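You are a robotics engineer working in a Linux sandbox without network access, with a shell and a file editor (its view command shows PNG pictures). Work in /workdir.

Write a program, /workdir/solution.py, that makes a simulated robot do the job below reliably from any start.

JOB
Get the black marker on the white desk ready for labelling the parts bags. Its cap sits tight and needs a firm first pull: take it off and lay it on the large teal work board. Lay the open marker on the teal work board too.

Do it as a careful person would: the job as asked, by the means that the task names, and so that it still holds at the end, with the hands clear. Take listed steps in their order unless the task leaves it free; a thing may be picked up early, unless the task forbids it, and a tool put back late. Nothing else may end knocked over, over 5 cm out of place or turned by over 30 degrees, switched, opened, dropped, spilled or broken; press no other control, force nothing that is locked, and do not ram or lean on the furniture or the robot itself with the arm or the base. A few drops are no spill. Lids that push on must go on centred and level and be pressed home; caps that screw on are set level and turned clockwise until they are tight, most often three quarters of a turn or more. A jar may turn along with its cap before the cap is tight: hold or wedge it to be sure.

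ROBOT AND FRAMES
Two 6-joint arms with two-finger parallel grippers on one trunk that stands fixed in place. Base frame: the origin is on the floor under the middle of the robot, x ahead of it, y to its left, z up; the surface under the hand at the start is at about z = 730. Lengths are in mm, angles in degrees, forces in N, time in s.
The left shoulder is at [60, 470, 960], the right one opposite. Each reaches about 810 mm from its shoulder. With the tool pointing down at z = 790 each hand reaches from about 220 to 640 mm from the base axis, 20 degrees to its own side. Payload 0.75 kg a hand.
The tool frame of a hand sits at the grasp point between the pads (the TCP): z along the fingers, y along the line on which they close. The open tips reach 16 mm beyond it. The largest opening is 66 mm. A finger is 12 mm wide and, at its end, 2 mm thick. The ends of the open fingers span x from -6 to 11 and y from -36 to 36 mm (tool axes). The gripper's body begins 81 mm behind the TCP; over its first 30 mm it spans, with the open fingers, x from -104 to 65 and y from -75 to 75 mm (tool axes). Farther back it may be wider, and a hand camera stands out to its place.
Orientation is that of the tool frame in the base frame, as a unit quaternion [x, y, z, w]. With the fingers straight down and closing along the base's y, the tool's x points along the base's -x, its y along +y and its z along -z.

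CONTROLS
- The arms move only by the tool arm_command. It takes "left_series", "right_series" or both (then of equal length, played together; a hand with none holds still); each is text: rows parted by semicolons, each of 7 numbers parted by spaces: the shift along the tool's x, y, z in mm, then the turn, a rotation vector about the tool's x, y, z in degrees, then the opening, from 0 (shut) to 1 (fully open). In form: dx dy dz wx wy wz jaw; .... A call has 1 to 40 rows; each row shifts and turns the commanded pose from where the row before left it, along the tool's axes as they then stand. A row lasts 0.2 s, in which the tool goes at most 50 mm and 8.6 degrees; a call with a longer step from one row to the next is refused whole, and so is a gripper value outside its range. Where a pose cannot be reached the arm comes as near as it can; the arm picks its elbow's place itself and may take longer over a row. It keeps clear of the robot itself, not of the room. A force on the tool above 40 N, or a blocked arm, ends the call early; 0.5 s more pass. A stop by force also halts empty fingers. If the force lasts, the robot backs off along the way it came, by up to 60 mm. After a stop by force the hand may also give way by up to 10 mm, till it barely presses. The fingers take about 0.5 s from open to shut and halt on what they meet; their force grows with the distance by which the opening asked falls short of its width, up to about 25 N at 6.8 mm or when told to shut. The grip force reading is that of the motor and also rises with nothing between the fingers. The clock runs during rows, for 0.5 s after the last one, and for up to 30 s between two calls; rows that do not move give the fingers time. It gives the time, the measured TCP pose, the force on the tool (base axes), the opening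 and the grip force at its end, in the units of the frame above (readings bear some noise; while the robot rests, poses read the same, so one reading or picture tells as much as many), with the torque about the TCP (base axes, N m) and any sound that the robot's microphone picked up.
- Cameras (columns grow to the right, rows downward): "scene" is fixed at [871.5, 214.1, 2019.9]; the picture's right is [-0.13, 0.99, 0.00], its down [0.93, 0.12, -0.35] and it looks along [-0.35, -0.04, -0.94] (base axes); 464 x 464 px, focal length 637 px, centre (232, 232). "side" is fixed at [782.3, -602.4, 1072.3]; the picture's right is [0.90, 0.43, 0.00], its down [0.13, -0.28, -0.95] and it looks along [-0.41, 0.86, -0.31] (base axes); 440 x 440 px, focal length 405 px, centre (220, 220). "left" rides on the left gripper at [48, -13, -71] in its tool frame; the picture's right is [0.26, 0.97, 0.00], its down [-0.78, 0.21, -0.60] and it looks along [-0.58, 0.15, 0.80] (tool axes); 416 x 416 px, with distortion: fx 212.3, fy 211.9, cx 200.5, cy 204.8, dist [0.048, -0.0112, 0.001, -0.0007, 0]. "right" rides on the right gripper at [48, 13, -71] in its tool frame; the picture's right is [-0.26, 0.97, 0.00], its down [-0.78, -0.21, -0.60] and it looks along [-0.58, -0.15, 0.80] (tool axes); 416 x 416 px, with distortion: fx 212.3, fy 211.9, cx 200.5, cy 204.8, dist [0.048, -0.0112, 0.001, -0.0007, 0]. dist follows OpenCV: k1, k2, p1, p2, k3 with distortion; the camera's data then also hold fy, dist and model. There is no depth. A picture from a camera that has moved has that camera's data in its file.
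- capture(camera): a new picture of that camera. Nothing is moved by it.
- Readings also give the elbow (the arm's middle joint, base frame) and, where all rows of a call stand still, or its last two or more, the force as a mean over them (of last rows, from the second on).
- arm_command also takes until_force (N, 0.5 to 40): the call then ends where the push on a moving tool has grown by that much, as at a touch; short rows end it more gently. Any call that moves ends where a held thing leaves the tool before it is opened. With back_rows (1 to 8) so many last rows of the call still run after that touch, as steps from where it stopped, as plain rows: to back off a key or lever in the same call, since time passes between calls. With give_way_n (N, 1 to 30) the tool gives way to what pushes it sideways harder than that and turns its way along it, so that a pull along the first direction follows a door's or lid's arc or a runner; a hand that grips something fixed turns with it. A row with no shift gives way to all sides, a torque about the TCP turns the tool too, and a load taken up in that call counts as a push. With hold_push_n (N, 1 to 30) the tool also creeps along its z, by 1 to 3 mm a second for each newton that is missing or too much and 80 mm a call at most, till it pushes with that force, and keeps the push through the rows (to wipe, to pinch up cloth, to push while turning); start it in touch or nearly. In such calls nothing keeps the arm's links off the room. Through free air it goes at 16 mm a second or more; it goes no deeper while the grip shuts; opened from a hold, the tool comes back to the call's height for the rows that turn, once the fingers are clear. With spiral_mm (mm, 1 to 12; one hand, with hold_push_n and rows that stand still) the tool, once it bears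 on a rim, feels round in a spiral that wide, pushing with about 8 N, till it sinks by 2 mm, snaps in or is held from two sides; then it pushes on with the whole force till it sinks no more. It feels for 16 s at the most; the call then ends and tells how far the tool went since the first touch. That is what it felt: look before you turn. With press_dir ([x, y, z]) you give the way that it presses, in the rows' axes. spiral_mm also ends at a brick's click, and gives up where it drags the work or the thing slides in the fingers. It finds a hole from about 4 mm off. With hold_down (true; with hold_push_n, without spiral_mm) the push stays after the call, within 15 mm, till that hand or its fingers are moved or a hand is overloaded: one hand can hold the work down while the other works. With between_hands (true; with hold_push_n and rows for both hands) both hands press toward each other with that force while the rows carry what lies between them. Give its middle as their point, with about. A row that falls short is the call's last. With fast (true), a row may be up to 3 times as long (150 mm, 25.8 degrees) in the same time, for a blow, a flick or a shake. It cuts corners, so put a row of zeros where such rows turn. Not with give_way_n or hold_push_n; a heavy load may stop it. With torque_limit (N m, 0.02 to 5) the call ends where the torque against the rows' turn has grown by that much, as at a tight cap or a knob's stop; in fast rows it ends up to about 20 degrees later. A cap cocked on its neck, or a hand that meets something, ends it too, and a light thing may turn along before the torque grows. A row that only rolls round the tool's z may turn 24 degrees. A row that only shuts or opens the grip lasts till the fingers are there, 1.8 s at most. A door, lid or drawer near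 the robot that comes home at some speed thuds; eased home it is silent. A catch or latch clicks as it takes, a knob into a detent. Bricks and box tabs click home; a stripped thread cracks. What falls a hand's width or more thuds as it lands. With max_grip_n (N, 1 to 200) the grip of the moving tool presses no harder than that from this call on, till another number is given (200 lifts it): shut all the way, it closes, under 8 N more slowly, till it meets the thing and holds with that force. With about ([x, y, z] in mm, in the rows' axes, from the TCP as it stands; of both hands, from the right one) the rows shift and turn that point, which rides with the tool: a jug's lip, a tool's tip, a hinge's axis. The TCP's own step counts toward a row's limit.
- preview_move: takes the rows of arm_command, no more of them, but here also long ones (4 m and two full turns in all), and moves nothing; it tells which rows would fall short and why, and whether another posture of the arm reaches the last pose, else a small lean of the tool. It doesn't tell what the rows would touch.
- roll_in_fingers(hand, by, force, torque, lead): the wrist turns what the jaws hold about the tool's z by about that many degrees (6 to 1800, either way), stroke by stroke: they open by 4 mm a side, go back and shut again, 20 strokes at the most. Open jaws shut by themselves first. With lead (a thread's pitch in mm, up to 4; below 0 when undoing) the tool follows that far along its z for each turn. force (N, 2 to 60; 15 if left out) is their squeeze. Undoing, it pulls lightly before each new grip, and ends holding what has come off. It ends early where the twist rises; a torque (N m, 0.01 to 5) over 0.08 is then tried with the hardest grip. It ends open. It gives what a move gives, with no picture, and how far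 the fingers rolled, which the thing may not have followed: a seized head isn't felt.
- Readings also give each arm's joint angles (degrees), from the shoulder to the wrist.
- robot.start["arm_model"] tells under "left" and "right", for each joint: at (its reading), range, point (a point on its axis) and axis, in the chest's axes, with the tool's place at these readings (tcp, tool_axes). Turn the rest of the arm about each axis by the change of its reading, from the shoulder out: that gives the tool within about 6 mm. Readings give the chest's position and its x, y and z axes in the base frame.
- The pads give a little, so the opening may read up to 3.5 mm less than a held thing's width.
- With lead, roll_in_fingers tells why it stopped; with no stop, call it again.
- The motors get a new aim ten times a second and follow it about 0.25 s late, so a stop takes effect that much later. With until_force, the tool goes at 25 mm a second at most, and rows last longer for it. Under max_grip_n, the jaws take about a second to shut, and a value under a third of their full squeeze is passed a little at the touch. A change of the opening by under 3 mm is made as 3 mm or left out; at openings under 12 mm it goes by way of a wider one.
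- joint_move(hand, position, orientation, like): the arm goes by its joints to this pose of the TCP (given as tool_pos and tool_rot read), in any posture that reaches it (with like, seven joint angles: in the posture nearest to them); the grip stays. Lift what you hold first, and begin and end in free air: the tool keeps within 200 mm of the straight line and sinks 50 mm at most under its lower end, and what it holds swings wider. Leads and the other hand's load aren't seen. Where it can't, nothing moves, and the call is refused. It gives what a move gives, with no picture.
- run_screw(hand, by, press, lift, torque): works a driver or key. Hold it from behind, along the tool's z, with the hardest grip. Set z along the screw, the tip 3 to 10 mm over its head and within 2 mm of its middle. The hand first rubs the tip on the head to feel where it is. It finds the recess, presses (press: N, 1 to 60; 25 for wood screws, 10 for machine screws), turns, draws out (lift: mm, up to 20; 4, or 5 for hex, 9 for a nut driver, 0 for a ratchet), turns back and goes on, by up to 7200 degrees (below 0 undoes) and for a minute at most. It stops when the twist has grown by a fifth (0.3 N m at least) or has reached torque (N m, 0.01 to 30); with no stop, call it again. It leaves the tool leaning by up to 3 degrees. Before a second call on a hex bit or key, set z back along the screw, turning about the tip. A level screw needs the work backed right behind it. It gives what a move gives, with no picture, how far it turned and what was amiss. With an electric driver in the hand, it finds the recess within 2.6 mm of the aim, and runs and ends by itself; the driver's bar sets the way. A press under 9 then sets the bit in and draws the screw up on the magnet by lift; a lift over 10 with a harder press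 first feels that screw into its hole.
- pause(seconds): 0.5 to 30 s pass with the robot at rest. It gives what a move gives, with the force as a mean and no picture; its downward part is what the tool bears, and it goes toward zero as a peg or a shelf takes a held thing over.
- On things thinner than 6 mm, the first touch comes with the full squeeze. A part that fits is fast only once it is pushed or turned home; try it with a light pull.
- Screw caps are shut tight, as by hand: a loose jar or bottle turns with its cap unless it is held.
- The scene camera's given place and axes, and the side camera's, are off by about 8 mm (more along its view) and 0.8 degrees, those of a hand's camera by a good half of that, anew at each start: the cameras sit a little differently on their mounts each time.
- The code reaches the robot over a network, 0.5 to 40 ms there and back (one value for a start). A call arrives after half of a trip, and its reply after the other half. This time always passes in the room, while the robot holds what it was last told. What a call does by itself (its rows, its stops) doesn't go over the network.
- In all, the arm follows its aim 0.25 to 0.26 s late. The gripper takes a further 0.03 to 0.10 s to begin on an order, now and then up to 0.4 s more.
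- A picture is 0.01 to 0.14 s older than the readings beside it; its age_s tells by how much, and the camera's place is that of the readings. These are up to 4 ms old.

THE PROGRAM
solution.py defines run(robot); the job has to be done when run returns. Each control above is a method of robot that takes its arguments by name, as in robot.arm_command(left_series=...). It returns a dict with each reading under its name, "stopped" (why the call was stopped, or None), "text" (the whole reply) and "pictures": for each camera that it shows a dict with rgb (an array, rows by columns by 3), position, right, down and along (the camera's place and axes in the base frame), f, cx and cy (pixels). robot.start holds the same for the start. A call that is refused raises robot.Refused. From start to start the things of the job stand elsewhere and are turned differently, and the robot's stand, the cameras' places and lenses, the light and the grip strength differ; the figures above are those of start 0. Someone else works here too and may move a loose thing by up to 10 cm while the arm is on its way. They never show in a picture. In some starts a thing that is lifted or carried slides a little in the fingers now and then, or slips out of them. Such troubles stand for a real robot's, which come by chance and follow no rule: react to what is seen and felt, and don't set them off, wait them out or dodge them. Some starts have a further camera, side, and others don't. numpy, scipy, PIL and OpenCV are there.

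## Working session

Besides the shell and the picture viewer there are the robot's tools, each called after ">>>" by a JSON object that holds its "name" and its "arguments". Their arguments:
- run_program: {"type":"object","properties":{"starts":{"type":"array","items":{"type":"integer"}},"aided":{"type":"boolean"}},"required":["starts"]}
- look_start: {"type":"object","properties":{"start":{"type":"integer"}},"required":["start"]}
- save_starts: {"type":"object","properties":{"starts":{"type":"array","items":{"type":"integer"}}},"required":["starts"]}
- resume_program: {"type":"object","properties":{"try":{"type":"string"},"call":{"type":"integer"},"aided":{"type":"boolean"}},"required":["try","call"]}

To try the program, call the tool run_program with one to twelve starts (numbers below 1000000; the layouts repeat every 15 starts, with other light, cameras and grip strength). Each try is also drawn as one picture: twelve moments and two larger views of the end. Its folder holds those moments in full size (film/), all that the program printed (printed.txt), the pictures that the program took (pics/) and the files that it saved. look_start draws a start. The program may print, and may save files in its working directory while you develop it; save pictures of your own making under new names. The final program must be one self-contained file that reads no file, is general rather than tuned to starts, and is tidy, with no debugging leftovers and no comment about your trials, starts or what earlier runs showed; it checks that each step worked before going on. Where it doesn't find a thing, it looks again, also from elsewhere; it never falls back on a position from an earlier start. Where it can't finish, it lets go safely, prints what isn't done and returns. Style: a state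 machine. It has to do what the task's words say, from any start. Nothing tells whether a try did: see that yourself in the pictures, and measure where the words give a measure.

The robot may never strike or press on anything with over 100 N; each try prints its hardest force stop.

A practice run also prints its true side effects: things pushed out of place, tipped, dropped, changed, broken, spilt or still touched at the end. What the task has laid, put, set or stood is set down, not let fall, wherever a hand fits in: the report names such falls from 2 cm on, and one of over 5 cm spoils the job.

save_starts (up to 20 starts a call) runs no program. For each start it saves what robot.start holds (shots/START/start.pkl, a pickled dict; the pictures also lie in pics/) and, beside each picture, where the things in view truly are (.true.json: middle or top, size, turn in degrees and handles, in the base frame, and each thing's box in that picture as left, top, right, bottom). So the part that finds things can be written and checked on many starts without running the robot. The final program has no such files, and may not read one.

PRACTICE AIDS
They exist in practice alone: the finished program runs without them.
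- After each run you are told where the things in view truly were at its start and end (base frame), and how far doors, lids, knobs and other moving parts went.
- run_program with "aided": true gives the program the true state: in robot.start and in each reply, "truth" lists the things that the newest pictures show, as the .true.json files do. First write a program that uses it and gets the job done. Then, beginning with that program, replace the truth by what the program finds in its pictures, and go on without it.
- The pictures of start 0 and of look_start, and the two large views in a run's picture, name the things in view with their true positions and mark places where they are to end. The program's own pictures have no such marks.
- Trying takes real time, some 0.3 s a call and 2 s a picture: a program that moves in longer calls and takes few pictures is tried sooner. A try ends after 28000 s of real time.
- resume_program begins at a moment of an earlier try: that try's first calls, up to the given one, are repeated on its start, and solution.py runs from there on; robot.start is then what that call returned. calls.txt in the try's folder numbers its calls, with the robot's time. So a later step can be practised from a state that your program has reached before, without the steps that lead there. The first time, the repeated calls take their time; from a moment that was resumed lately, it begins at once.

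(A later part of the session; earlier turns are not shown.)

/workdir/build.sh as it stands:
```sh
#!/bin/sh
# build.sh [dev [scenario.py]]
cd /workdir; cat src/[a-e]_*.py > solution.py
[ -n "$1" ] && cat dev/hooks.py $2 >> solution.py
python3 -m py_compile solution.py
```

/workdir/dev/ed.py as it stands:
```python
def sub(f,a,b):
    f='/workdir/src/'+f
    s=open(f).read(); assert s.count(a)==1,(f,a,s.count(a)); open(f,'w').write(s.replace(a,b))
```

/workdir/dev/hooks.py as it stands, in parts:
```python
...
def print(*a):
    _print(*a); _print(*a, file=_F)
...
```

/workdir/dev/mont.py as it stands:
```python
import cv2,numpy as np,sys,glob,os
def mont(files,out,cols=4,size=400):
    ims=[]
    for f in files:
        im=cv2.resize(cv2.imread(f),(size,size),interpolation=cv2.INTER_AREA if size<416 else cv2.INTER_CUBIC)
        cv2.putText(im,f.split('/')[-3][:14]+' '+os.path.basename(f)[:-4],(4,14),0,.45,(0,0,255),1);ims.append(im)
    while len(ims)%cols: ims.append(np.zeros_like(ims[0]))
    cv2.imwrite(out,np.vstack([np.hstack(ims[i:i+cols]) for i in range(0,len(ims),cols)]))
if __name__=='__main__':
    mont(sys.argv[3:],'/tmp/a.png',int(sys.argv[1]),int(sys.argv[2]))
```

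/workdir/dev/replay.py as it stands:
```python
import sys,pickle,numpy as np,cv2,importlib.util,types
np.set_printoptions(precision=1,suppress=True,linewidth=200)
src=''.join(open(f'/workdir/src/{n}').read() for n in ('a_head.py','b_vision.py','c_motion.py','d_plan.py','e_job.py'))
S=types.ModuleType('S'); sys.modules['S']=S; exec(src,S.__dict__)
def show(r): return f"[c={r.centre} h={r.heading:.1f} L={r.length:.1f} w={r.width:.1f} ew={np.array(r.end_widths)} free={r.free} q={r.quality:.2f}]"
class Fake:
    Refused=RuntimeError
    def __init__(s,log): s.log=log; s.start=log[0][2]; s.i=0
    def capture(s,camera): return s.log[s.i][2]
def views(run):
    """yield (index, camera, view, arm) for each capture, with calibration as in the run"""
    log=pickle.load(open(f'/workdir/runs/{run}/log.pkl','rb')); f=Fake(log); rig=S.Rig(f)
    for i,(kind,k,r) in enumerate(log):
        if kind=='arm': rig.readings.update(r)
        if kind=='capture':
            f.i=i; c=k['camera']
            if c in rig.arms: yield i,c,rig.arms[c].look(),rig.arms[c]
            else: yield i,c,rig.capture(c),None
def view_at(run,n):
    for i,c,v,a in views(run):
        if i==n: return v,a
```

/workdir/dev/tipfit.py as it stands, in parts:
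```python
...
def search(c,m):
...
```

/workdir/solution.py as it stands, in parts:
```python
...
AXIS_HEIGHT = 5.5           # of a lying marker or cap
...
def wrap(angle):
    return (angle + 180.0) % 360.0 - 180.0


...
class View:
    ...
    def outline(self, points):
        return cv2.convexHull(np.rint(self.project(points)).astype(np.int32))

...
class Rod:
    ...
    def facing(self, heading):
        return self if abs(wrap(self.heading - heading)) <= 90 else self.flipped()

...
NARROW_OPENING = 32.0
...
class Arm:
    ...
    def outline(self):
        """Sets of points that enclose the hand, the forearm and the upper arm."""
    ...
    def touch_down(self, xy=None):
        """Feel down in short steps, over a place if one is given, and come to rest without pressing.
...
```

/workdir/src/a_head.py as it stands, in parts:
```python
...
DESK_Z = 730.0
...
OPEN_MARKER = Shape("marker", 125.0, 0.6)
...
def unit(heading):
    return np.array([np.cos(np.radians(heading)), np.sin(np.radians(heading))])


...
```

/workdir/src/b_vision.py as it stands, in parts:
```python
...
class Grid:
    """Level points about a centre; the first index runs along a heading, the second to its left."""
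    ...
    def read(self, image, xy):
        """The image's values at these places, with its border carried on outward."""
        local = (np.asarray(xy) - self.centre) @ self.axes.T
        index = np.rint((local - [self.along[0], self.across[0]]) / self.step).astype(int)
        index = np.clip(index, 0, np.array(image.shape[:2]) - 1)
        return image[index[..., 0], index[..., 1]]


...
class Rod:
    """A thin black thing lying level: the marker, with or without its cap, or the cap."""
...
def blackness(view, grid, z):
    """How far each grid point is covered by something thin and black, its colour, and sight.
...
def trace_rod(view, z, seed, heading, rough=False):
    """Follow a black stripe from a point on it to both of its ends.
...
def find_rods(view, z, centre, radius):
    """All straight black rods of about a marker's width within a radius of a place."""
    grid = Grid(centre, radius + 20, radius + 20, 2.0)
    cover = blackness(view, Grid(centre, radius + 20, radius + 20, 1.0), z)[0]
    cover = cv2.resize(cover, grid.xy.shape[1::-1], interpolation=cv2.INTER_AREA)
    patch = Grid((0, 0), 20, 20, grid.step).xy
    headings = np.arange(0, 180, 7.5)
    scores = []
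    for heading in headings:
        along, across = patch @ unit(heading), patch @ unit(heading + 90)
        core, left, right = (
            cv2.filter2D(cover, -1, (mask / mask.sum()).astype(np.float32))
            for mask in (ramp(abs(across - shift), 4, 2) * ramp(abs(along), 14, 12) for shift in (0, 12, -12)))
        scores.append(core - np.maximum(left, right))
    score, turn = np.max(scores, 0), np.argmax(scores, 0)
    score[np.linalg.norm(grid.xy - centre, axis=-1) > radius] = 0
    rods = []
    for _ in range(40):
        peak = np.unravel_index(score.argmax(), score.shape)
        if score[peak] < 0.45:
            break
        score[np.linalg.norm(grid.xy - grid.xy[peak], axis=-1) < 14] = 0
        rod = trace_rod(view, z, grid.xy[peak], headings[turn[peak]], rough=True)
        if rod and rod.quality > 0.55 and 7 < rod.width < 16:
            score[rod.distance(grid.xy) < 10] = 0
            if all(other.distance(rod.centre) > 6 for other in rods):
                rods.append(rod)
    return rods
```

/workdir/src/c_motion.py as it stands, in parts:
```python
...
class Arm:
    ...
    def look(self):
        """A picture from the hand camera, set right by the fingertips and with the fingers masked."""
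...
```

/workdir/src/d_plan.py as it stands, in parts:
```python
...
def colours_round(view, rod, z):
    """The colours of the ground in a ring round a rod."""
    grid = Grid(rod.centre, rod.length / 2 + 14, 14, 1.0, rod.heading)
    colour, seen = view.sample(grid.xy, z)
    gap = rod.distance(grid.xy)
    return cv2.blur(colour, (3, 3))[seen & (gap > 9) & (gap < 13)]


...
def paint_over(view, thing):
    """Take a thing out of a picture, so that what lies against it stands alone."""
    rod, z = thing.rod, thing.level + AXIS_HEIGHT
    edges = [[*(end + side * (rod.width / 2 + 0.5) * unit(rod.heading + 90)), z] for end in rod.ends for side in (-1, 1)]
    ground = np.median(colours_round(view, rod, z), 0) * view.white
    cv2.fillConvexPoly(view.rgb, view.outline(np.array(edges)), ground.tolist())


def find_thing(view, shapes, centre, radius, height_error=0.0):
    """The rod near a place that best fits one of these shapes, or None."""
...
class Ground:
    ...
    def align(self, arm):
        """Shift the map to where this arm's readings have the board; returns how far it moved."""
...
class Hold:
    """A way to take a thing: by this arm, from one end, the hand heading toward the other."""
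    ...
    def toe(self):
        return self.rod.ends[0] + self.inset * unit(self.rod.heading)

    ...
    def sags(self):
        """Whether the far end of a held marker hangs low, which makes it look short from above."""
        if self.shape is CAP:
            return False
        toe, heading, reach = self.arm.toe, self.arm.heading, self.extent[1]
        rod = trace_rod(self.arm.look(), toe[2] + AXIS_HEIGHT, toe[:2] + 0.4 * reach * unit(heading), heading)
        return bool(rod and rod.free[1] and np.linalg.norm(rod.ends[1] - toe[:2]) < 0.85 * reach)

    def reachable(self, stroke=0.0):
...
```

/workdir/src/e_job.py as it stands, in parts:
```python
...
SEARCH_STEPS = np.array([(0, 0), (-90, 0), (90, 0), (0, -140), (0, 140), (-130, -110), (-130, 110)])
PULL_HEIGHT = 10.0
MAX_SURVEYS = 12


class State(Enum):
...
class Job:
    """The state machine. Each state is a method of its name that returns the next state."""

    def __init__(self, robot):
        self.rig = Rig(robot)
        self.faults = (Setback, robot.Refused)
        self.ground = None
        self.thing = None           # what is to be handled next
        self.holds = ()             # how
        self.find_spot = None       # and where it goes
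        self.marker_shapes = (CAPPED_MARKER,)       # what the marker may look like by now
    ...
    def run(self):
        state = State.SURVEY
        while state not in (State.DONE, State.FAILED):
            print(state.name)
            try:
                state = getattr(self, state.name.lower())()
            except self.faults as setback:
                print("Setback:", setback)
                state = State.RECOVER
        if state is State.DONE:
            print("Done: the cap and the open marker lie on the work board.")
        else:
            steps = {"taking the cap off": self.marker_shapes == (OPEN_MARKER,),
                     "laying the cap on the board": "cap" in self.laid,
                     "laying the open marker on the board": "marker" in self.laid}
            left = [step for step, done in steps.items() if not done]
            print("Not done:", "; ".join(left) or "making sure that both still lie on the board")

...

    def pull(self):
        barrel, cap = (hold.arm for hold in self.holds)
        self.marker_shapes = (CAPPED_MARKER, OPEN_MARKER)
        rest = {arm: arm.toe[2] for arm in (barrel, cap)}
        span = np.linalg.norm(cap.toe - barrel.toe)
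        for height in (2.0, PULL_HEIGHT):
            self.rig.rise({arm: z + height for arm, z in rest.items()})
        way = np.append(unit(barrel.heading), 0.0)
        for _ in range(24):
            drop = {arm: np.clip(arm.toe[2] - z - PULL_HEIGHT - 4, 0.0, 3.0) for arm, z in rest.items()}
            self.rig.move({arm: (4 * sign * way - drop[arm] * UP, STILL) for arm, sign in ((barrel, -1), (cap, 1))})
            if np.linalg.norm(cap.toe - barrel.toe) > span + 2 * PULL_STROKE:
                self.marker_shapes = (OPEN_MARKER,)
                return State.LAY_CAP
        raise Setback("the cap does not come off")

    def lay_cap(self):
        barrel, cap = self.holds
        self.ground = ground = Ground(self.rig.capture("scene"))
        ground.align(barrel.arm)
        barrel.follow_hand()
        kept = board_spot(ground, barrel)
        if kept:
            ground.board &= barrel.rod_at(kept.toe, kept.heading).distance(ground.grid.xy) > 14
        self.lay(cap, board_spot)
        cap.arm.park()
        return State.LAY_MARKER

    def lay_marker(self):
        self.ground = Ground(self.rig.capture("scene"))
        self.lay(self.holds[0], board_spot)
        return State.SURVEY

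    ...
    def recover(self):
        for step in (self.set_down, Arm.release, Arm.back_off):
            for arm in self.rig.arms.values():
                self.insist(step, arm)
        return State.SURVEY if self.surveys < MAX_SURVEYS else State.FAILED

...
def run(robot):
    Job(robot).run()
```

View /tmp/a.png

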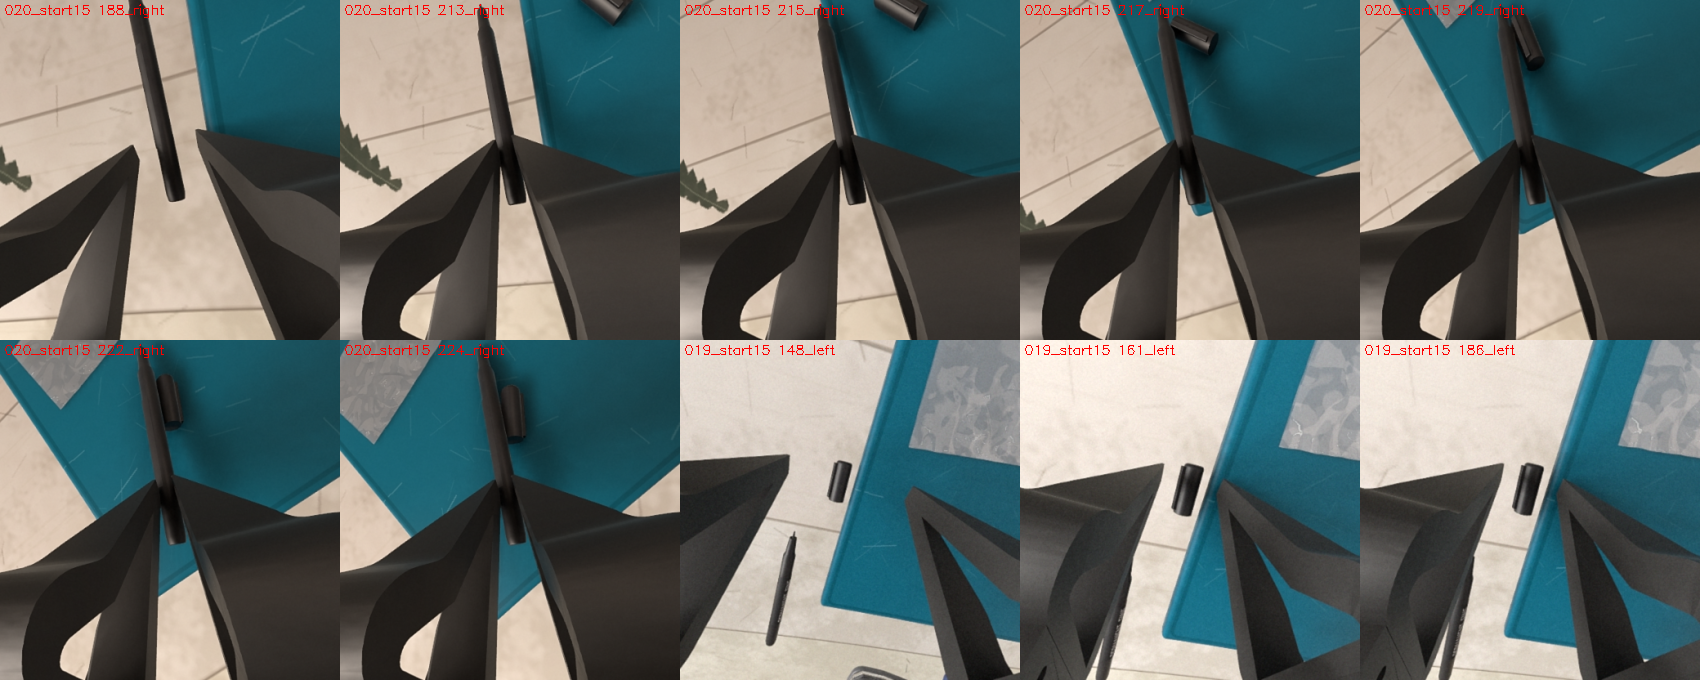

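```bash
cd /workdir && cat > /tmp/t.py <<'E'
import sys,glob,os
sys.path.insert(0,'/workdir/dev')
from replay import *
for name in ['012_start32','020_start15']+[os.path.basename(r) for r in sorted(glob.glob('/workdir/runs/013_*')+glob.glob('/workdir/runs/01[5-9]_*')+glob.glob('/workdir/runs/014_start[69]'))]:
    print(name,end=': ')
    for i,c,v,a in views(name):
        if a is None or not 7<a.opening<9.3: continue
        rod=S.trace_rod(v,a.toe[2]+5.5,a.toe[:2]+40*S.unit(a.heading),a.heading)
        print(rod and f"{int(rod.free[1])},{np.linalg.norm(rod.ends[1]-a.toe[:2]):.0f},{rod.end_widths[1]/rod.width:.2f}",end=' ')
    print()
v,a=view_at('019_start15',68)
z=a.toe[2]+5.5
print(a.toe,[show(r) for r in S.find_rods(v,z,a.toe[:2],30)], show(S.trace_rod(v,z,np.array([434,93.]),88)))
g=S.Grid(a.toe[:2],40,40,0.5,88)
cov,col,seen=S.blackness(v,g,z)
cv2.imwrite(f'/tmp/d.png',np.hstack([np.clip(col[...,::-1]*250,0,255),np.dstack([cov*255]*3)]).astype(np.uint8))
E
python3 /tmp/t.py; python3 dev/mont.py 1 700 /tmp/d.png
```

```text
012_start32: 1,74,0.72 
020_start15: 0,73,0.59 0,76,0.61 0,76,1.02 0,75,1.13 0,76,0.63 0,75,0.70 0,76,0.72 
013_start15: 0,78,0.97 0,79,0.97 0,79,1.19 0,80,1.19 0,79,1.32 0,79,0.91 0,79,0.93 0,80,0.92 0,79,0.93 
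013_start26: 0,85,0.90 0,87,0.91 0,89,0.90 0,88,0.96 0,88,1.29 0,88,0.85 
013_start32: 0,87,0.86 0,87,0.84 0,89,0.69 0,89,1.39 0,89,0.75 0,88,0.76 0,89,0.74 
013_start33: 0,90,0.72 0,93,0.71 0,94,0.77 0,95,1.00 0,94,0.79 0,95,0.67 0,94,0.66 0,93,0.63 0,93,0.63 0,93,0.61 0,93,0.64 
014_start6: 0,84,0.99 0,86,0.98 0,87,0.99 0,87,0.98 0,86,0.98 0,86,0.98 0,87,1.16 0,86,1.19 0,86,0.95 0,86,0.83 0,86,0.87 0,85,0.87 0,86,0.87 
014_start9: 0,80,0.95 0,83,0.97 0,82,0.96 0,82,0.79 0,84,1.14 0,83,0.98 0,83,0.94 0,83,0.94 
015_start15: 0,77,0.98 0,80,0.99 0,80,1.71 0,81,1.37 0,80,0.92 0,81,0.94 0,82,0.95 0,81,0.94 
016_start15: 0,76,1.04 0,79,1.17 0,81,1.12 0,80,1.44 0,77,0.93 0,79,0.94 
017_start15: 0,74,1.01 0,78,1.03 0,79,1.01 0,79,1.03 0,79,1.03 0,80,1.02 0,81,1.02 0,80,1.02 
018_start15: 0,76,1.54 0,78,0.67 0,80,0.67 0,79,0.68 0,80,0.68 0,79,0.71 
019_start15: 0,77,0.93 0,80,0.99 0,82,1.03 0,81,1.12 0,81,0.96 0,80,0.97 0,82,0.97 0,80,0.97 
[432.6  94.7 742.3] [] [c=[433.7  94. ] h=86.7 L=27.0 w=16.2 ew=[15.6 16.5] free=(True, True) q=1.00]
```

View /tmp/d.png

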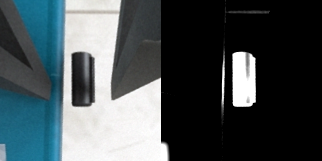

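```bash
cd /workdir && python3 - <<'E'
import sys; sys.path.insert(0,'/workdir/dev')
from ed import sub
sub('b_vision.py','7 < rod.width < 16','7 < rod.width < 18')
sub('d_plan.py','''        return bool(rod and rod.free[1] and np.linalg.norm(rod.ends[1] - toe[:2]) < 0.85 * reach)
''','''        end_in_sight = rod and (rod.free[1] or rod.end_widths[1] < 0.75 * rod.width)
        return bool(end_in_sight and np.linalg.norm(rod.ends[1] - toe[:2]) < 0.85 * reach)
''')
E
cat > dev/s_sag.py <<'E'

def scenario(robot):
    job = Job(robot)
    job.marker_shapes = (OPEN_MARKER,)
    R = job.rig.arms['right']
    R.jaw = 0.0; R.holds = 'marker'
    job.last_place = {"marker": R.toe[:2], "cap": np.array([490., 80.])}
    hold = Hold(R, OPEN_MARKER, DESK_Z, Rod(np.zeros((2, 2)), (True, True), (9, 5), 9.5, 1), 26.0)
    job.holds = (hold,)
    R.look()
    try:
        job.lay_marker()
    except Setback as e:
        print('Setback', e); job.recover()
    job.run()
E
./build.sh dev dev/s_sag.py; sed -n '1,3p;176,186p' runs/020_start15/calls.txt | cut -c1-60
```

```text
1 3.1 s arm_command
2 6.2 s arm_command
3 6.3 s capture
176 146.3 s arm_command
177 147.4 s arm_command
178 148.6 s arm_command
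179 149.7 s arm_command
180 150.4 s arm_command
181 151.1 s arm_command
182 151.8 s arm_command
183 152.5 s arm_command
184 153.2 s arm_command
185 153.9 s arm_command
186 153.9 s capture
```

>>> {"name": "resume_program", "arguments": {"try": "012_start32", "call": 218}}

```text
start 32: the program ran to its end; ended at 246 s after 65 calls; force stops 0; side effects: none; picture: runs/021_start32/film.png
truly, at the start (base frame, mm): black marker middle [391.0, 14.0, 735.0], turned 0.0 degrees; work board middle [613.0, 196.0, 736.0], turned -90.0 degrees; open plastic bag middle [500.0, 356.0, 789.0]; marker cap middle [391.0, 73.0, 736.0], turned 0.0 degrees; small plastic bag middle [508.0, 248.0, 744.0]; remote back cover middle [530.0, -135.0, 742.0], turned 170.0 degrees; small plastic bag middle [513.0, 165.0, 744.0]; car remote middle [537.0, -136.0, 735.0], turned 170.0 degrees; bag of spare parts middle [701.0, 328.0, 771.0]; remote back cover middle [560.0, -225.0, 742.0], turned -170.0 degrees; car remote middle [567.0, -224.0, 735.0], turned -170.0 degrees; remote back cover middle [625.0, -115.0, 742.0], turned 94.0 degrees; new remote shell middle [626.0, -122.0, 735.0], turned 94.0 degrees; coin cell middle [492.0, -365.0, 736.0], turned -90.0 degrees; plastic job tag middle [632.0, -230.0, 731.0], turned -94.0 degrees
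truly, at the end (base frame, mm): black marker middle [506.0, 56.0, 747.0], turned -39.0 degrees; work board middle [613.0, 196.0, 736.0], turned -90.0 degrees; open plastic bag middle [500.0, 356.0, 789.0]; small plastic bag middle [508.0, 248.0, 744.0]; cell tray middle [490.0, -395.0, 733.0], turned 90.0 degrees; small plastic bag middle [513.0, 165.0, 744.0]; remote back cover middle [560.0, -225.0, 742.0], turned -170.0 degrees; car remote middle [567.0, -224.0, 735.0], turned -170.0 degrees; marker cap middle [476.0, 85.0, 748.0], turned 29.0 degrees; remote back cover middle [530.0, -135.0, 742.0], turned 170.0 degrees; car remote middle [537.0, -136.0, 735.0], turned 170.0 degrees; signal tester button middle [636.0, -325.0, 755.0], slid to -0.0 (shut 0.0, open 2.0); signal tester middle [630.0, -325.0, 741.0], turned -90.0 degrees; plastic job tag middle [632.0, -230.0, 731.0], turned -94.0 degrees; remote back cover middle [625.0, -115.0, 742.0], turned 94.0 degrees; new remote shell middle [626.0, -122.0, 735.0], turned 94.0 degrees
truly, parts that move: signal tester button slides from 0 (shut) to 2 (open) mm: -0 at the start, -0 to -0 on the way, -0 at the end
The marker hangs in the fingers; setting it down levels it.
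SURVEY
Done: the cap and the open marker lie on the work board.
```

>>> {"name": "resume_program", "arguments": {"try": "020_start15", "call": 185}}

```text
start 15: the program ran to its end; ended at 182 s after 41 calls; force stops 0; side effects: none; picture: runs/022_start15/film.png
truly, at the start (base frame, mm): black marker middle [391.0, 14.0, 735.0], turned 0.0 degrees; work board middle [617.0, 199.0, 736.0], turned -92.0 degrees; open plastic bag middle [499.0, 345.0, 789.0]; small plastic bag middle [508.0, 245.0, 744.0]; small plastic bag middle [513.0, 162.0, 744.0]; marker cap middle [391.0, 72.0, 736.0], turned 0.0 degrees; bag of spare parts middle [700.0, 325.0, 772.0]; remote back cover middle [530.0, -135.0, 742.0], turned 170.0 degrees; car remote middle [537.0, -136.0, 735.0], turned 170.0 degrees; remote back cover middle [560.0, -225.0, 742.0], turned -170.0 degrees; car remote middle [567.0, -224.0, 735.0], turned -170.0 degrees; remote back cover middle [625.0, -115.0, 742.0], turned 94.0 degrees; new remote shell middle [625.0, -122.0, 735.0], turned 94.0 degrees; coin cell middle [492.0, -365.0, 736.0], turned -90.0 degrees
truly, at the end (base frame, mm): black marker middle [553.0, 66.0, 747.0], turned 142.0 degrees; work board middle [619.0, 201.0, 736.0], turned -92.0 degrees; open plastic bag middle [500.0, 346.0, 789.0]; small plastic bag middle [508.0, 246.0, 744.0]; small plastic bag middle [513.0, 163.0, 744.0]; remote back cover middle [560.0, -225.0, 742.0], turned -170.0 degrees; car remote middle [567.0, -224.0, 735.0], turned -170.0 degrees; remote back cover middle [530.0, -135.0, 742.0], turned 170.0 degrees; car remote middle [537.0, -136.0, 735.0], turned 170.0 degrees; marker cap middle [483.0, 83.0, 748.0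], turned 34.0 degrees; signal tester button middle [636.0, -325.0, 755.0], slid to -0.0 (shut 0.0, open 2.0); signal tester middle [630.0, -325.0, 741.0], turned -90.0 degrees; plastic job tag middle [632.0, -230.0, 731.0], turned -94.0 degrees; remote back cover middle [625.0, -115.0, 742.0], turned 94.0 degrees; new remote shell middle [625.0, -122.0, 735.0], turned 94.0 degrees; plastic job tag middle [679.0, -218.0, 731.0], turned -87.0 degrees
truly, parts that move: signal tester button slides from 0 (shut) to 2 (open) mm: -0 at the start, -0 to -0 on the way, -0 at the end
SURVEY
Done: the cap and the open marker lie on the work board.
```

```bash
cd /workdir && ls runs/022_start15/pics runs/021_start32/pics | grep 'png\|:' | tr '\n' ' '; python3 dev/mont.py 5 340 $(ls runs/022_start15/pics/*_right.png | tail -n +1 | head -5) $(ls runs/021_start32/pics/*_right.png | head -5)
```

```text
runs/021_start32/pics: 249_right.png 250_scene.png 252_right.png 283_right.png 285_right.png 287_right.png 289_right.png 314_right.png 317_scene.png runs/022_start15/pics: 214_right.png 215_scene.png 217_right.png 219_right.png 221_right.png 223_right.png 225_right.png 227_right.png 229_right.png 231_right.png 254_right.png 257_scene.png 
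```

View /tmp/a.png

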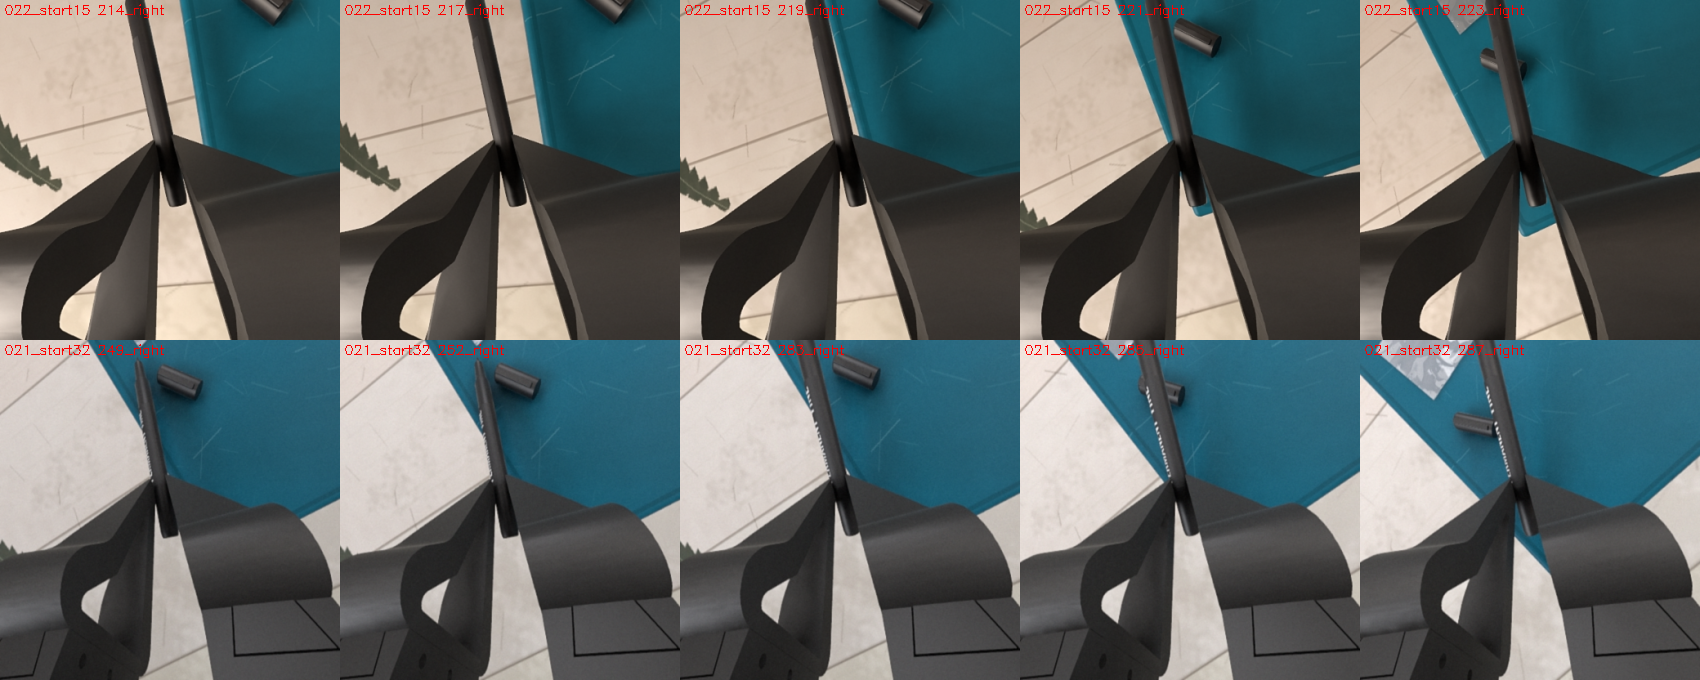

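```bash
cd /workdir && cat > /tmp/p.py <<'E'
import glob,re,numpy as np
rows=[]
for f in sorted(glob.glob('/workdir/runs/0*/trace.txt')):
    if int(f.split('/')[-2][:3])<8: continue
    t=open(f).read()
    m=re.search(r'\nPULL\n(.*?)\n[A-Z]',t,re.S)
    if not m: continue
    L=[];R=[]
    for l in m.group(1).split('\n'):
        g=re.match(r'\s+#\d+ ([lr]) t=\S+ d=\[(.*?)\] toe=\[(.*?)\].*F=\[(.*?)\]',l)
        if g:
            d,toe,F=[np.array(x.split(),float) for x in g.groups()[1:]]
            if abs(abs(d[1])-4)<0.3 and abs(d[0])<1 and d[2]<1: (L if g[1]=='l' else R).append((toe[1],F[1]))
    n=min(len(L),len(R))
    if n<3: continue
    L=np.array(L[:n]);R=np.array(R[:n]); span=L[:,0]-R[:,0]; pull=(R[:,1]-L[:,1])/2
    rows.append((f.split('/')[-2],n,int(np.argmax(np.diff(span)))+1,round(np.diff(span).max()),round(span[-1]-span[0]),round(pull.max(),1)))
    if rows[-1][2]>=9: print(f,np.round(span-span[0]).astype(int),np.round(pull).astype(int))
for r in sorted(rows,key=lambda r:r[2])[::3]: print(r)
print(sorted(r[2] for r in rows))
E
python3 /tmp/p.py
```

```text
('010_start23', 9, 3, 13, 62, np.float64(15.8))
('008_start11', 10, 4, 16, 67, np.float64(13.8))
('009_start15', 10, 4, 19, 71, np.float64(19.2))
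('010_start18', 9, 4, 20, 61, np.float64(16.3))
('012_start24', 10, 4, 16, 67, np.float64(16.3))
('012_start31', 10, 4, 16, 69, np.float64(17.1))
('013_start32', 10, 4, 18, 68, np.float64(17.8))
('014_start9', 9, 4, 15, 60, np.float64(17.9))
('009_start14', 10, 5, 18, 66, np.float64(20.5))
('010_start20', 10, 5, 18, 65, np.float64(20.4))
('012_start28', 10, 5, 20, 66, np.float64(19.3))
('012_start34', 10, 5, 22, 67, np.float64(19.2))
('013_start33', 9, 5, 21, 59, np.float64(18.6))
[3, 3, 4, 4, 4, 4, 4, 4, 4, 4, 4, 4, 4, 4, 4, 4, 4, 4, 4, 4, 4, 4, 5, 5, 5, 5, 5, 5, 5, 5, 5, 5, 5, 5, 5, 5, 5, 5]
```

```bash
cd /workdir && sed -i 's/^MAX_SURVEYS = 12/MAX_SURVEYS = 20/' src/e_job.py && ./build.sh && awk 'length>120 {print FILENAME": "FNR": "length": "$0}' src/*.py; python3 -m pyflakes solution.py 2>&1 | head; python3 - <<'E'
import ast,re
s=open('/workdir/solution.py').read(); t=ast.parse(s)
names=set()
for n in ast.walk(t):
    if isinstance(n,(ast.FunctionDef,ast.ClassDef)): names.add(n.name)
    if isinstance(n,ast.Name) and isinstance(n.ctx,ast.Store): names.add(n.id)
    if isinstance(n,ast.Attribute) and isinstance(n.ctx,ast.Store): names.add(n.attr)
print([n for n in sorted(names) if len(re.findall(r'\b'+n+r'\b',s))<2])
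E
wc -l solution.py; sed -n '/^    def straddle/,$p' solution.py
```

```text
src/d_plan.py: 60: 121:     edges = [[*(end + side * (rod.width / 2 + 0.5) * unit(rod.heading + 90)), z] for end in rod.ends for side in (-1, 1)]
src/e_job.py: 97: 126:             if np.linalg.norm(seen.rod.centre - expected.centre) < 55 and abs(wrap(seen.rod.heading - expected.heading)) < 12:
src/e_job.py: 204: 130:         rods = [rod.facing(expected.heading) for rod in find_rods(hold.arm.look(), level + AXIS_HEIGHT, hold.toe, tolerance + 12)]
python3.13: No module named pyflakes
['grip_barrel', 'grip_cap', 'inspect', 'lay_cap', 'lay_marker', 'move_thing', 'pull', 'recover']
1174 solution.py
    def straddle(self, hold):
        """Steer the open fingers round a rod by sight and feel down to the surface."""
        arm = hold.arm
        level = hold.level + arm.height_error
        arm.sink(hold.toe, level + AIM_HEIGHT + 14, hold.rod.heading)
        self.aim(hold, level, 22.0)
        arm.jaw = NARROW_OPENING / MAX_OPENING
        for _ in range(3):
            arm.sink(hold.toe, level + AIM_HEIGHT, hold.rod.heading)
            arm.touch_down(hold.toe)
            self.aim(hold, arm.toe[2], 18.0)
            miss, heading = hold.toe - arm.toe[:2], hold.rod.heading
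            if abs(miss @ unit(heading)) < 5 and abs(miss @ unit(heading + 90)) < 4:
                return
            self.rig.rise({arm: arm.toe[2] + AIM_HEIGHT})
        raise Setback(f"the {arm.side} hand does not settle round the {hold.shape.name}")

    def take(self, hold):
        """Grip a rod where it lies. Beside the board, a finger must first get down past its edge."""
        arm, ground = hold.arm, self.ground
        self.straddle(hold)
        if hold.level == DESK_Z and ground.grid.read(ground.board_distance, hold.toe) < NARROW_OPENING:
            arm.set_opening(SNUG_OPENING)
            arm.resting = False
            arm.touch_down(hold.toe)
        hold.inset += (arm.toe[:2] - hold.toe) @ unit(hold.rod.heading)
        self.last_place[hold.shape.name] = hold.toe
        arm.grip(hold.shape.name)
        if self.thing.on_desk or self.thing.on_board:
            arm.height_error = float(np.clip(arm.toe[2] - hold.level, -12, 12))

    def lay(self, hold, find_spot):
        """Carry the held thing to a free spot, set it down there, and see how it lies."""
        arm, name = hold.arm, hold.shape.name
        to_board = find_spot is board_spot
        self.ground.align(arm)
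        for _ in range(5):
            hold.follow_hand()
            spot = find_spot(self.ground, hold)
            if not spot:
                raise Setback(f"no room within reach for the {name}")
            try:
                arrived = arm.carry(spot.toe, spot.heading, hold.sags)
            finally:
                self.last_place[name] = arm.toe[:2]
            if arrived:
                arm.look()
                if self.ground.align(arm) < 9:
                    break
            else:
                print("The marker hangs in the fingers; setting it down levels it.")
                arm.touch_down()
        arm.touch_down()
        hold.follow_hand()
        arm.release()
        arm.back_off()
        thing = find_thing(arm.look(), (hold.shape,), hold.rod.centre, 70.0, arm.height_error)
        if not thing or thing.on_board != to_board:
            raise Setback(f"the {name} is not seen where it was laid")
        self.last_place[name] = thing.rod.centre
        if to_board:
            self.laid.add(name)


def run(robot):
    Job(robot).run()
```

```bash
cd /workdir && python3 - <<'E'
import sys; sys.path.insert(0,'/workdir/dev')
from ed import sub
sub('d_plan.py','''    edges = [[*(end + side * (rod.width / 2 + 0.5) * unit(rod.heading + 90)), z] for end in rod.ends for side in (-1, 1)]
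    ground = np.median(colours_round(view, rod, z), 0) * view.white
    cv2.fillConvexPoly(view.rgb, view.outline(np.array(edges)), ground.tolist())
''','''    aside = (rod.width / 2 + 0.5) * unit(rod.heading + 90)
    corners = np.array([[*xy, z] for xy in (*(rod.ends + aside), *(rod.ends - aside))])
    paint = np.median(colours_round(view, rod, z), 0) * view.white
    cv2.fillConvexPoly(view.rgb, view.outline(corners), paint.tolist())
''')
sub('e_job.py','''            if np.linalg.norm(seen.rod.centre - expected.centre) < 55 and abs(wrap(seen.rod.heading - expected.heading)) < 12:
''','''            shift, turn = seen.rod.centre - expected.centre, wrap(seen.rod.heading - expected.heading)
            if np.linalg.norm(shift) < 55 and abs(turn) < 12:
''')
sub('e_job.py','''        rods = [rod.facing(expected.heading) for rod in find_rods(hold.arm.look(), level + AXIS_HEIGHT, hold.toe, tolerance + 12)]
''','''        rods = find_rods(hold.arm.look(), level + AXIS_HEIGHT, hold.toe, tolerance + 12)
        rods = [rod.facing(expected.heading) for rod in rods]
''')
sub('e_job.py','''hold.toe) < NARROW_OPENING:''','''hold.toe) < EDGE_ROOM:''')
sub('e_job.py','''PULL_HEIGHT = 10.0
''','''PULL_HEIGHT = 10.0
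EDGE_ROOM = 28.0            # what open fingers need between a thing and the board's edge
''')
sub('e_job.py','''    """The state machine. Each state is a method of its name that returns the next state."""
''','''    """The state machine. Each state's method returns the next state; a setback leads to RECOVER."""
''')
sub('e_job.py','''        state = State.SURVEY
        while state not in (State.DONE, State.FAILED):
            print(state.name)
            try:
                state = getattr(self, state.name.lower())()
''','''        actions = {
            State.SURVEY: self.survey,
            State.INSPECT: self.inspect,
            State.GRIP_BARREL: self.grip_barrel,
            State.GRIP_CAP: self.grip_cap,
            State.PULL: self.pull,
            State.LAY_CAP: self.lay_cap,
            State.LAY_MARKER: self.lay_marker,
            State.MOVE_THING: self.move_thing,
            State.RECOVER: self.recover,
        }
        state = State.SURVEY
        while state in actions:
            print(state.name)
            try:
                state = actions[state]()
''')
sub('e_job.py','''    def pull(self):
''','''    def pull(self):
        """Lift the marker a little and draw the hands apart until the cap is well clear."""
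''')
sub('e_job.py','''    def lay_cap(self):
''','''    def lay_cap(self):
        """Lay the cap where it leaves the marker's spot free."""
''')
sub('e_job.py','''            if arrived:
                arm.look()
                if self.ground.align(arm) < 9:
                    break
            else:
                print("The marker hangs in the fingers; setting it down levels it.")
                arm.touch_down()
''','''            if arrived:
                arm.look()
                if self.ground.align(arm) < 9:
                    break
            else:
                print("The marker hangs low in the fingers and is set down to level it.")
                arm.touch_down()
''')
E
./build.sh && awk 'length>120' solution.py; python3 /tmp/t.py >/dev/null && python3 - <<'E'
import sys
sys.path.insert(0,'/workdir/dev')
from replay import *
v,a=view_at('012_start32',244)
t=S.find_thing(v,(S.OPEN_MARKER,),np.array([525,65.]),100); S.paint_over(v,t)
print(show(S.find_thing(v,(S.CAP,),np.array([480,80.]),180).rod))
E
grep -n 'hook\|dbg\|pickle\|open(' solution.py; cp solution.py dev/candidate1.py
```

```text
[c=[550.9  69.8] h=53.4 L=33.5 w=10.6 ew=[10.  10.7] free=(True, True) q=0.94]
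```

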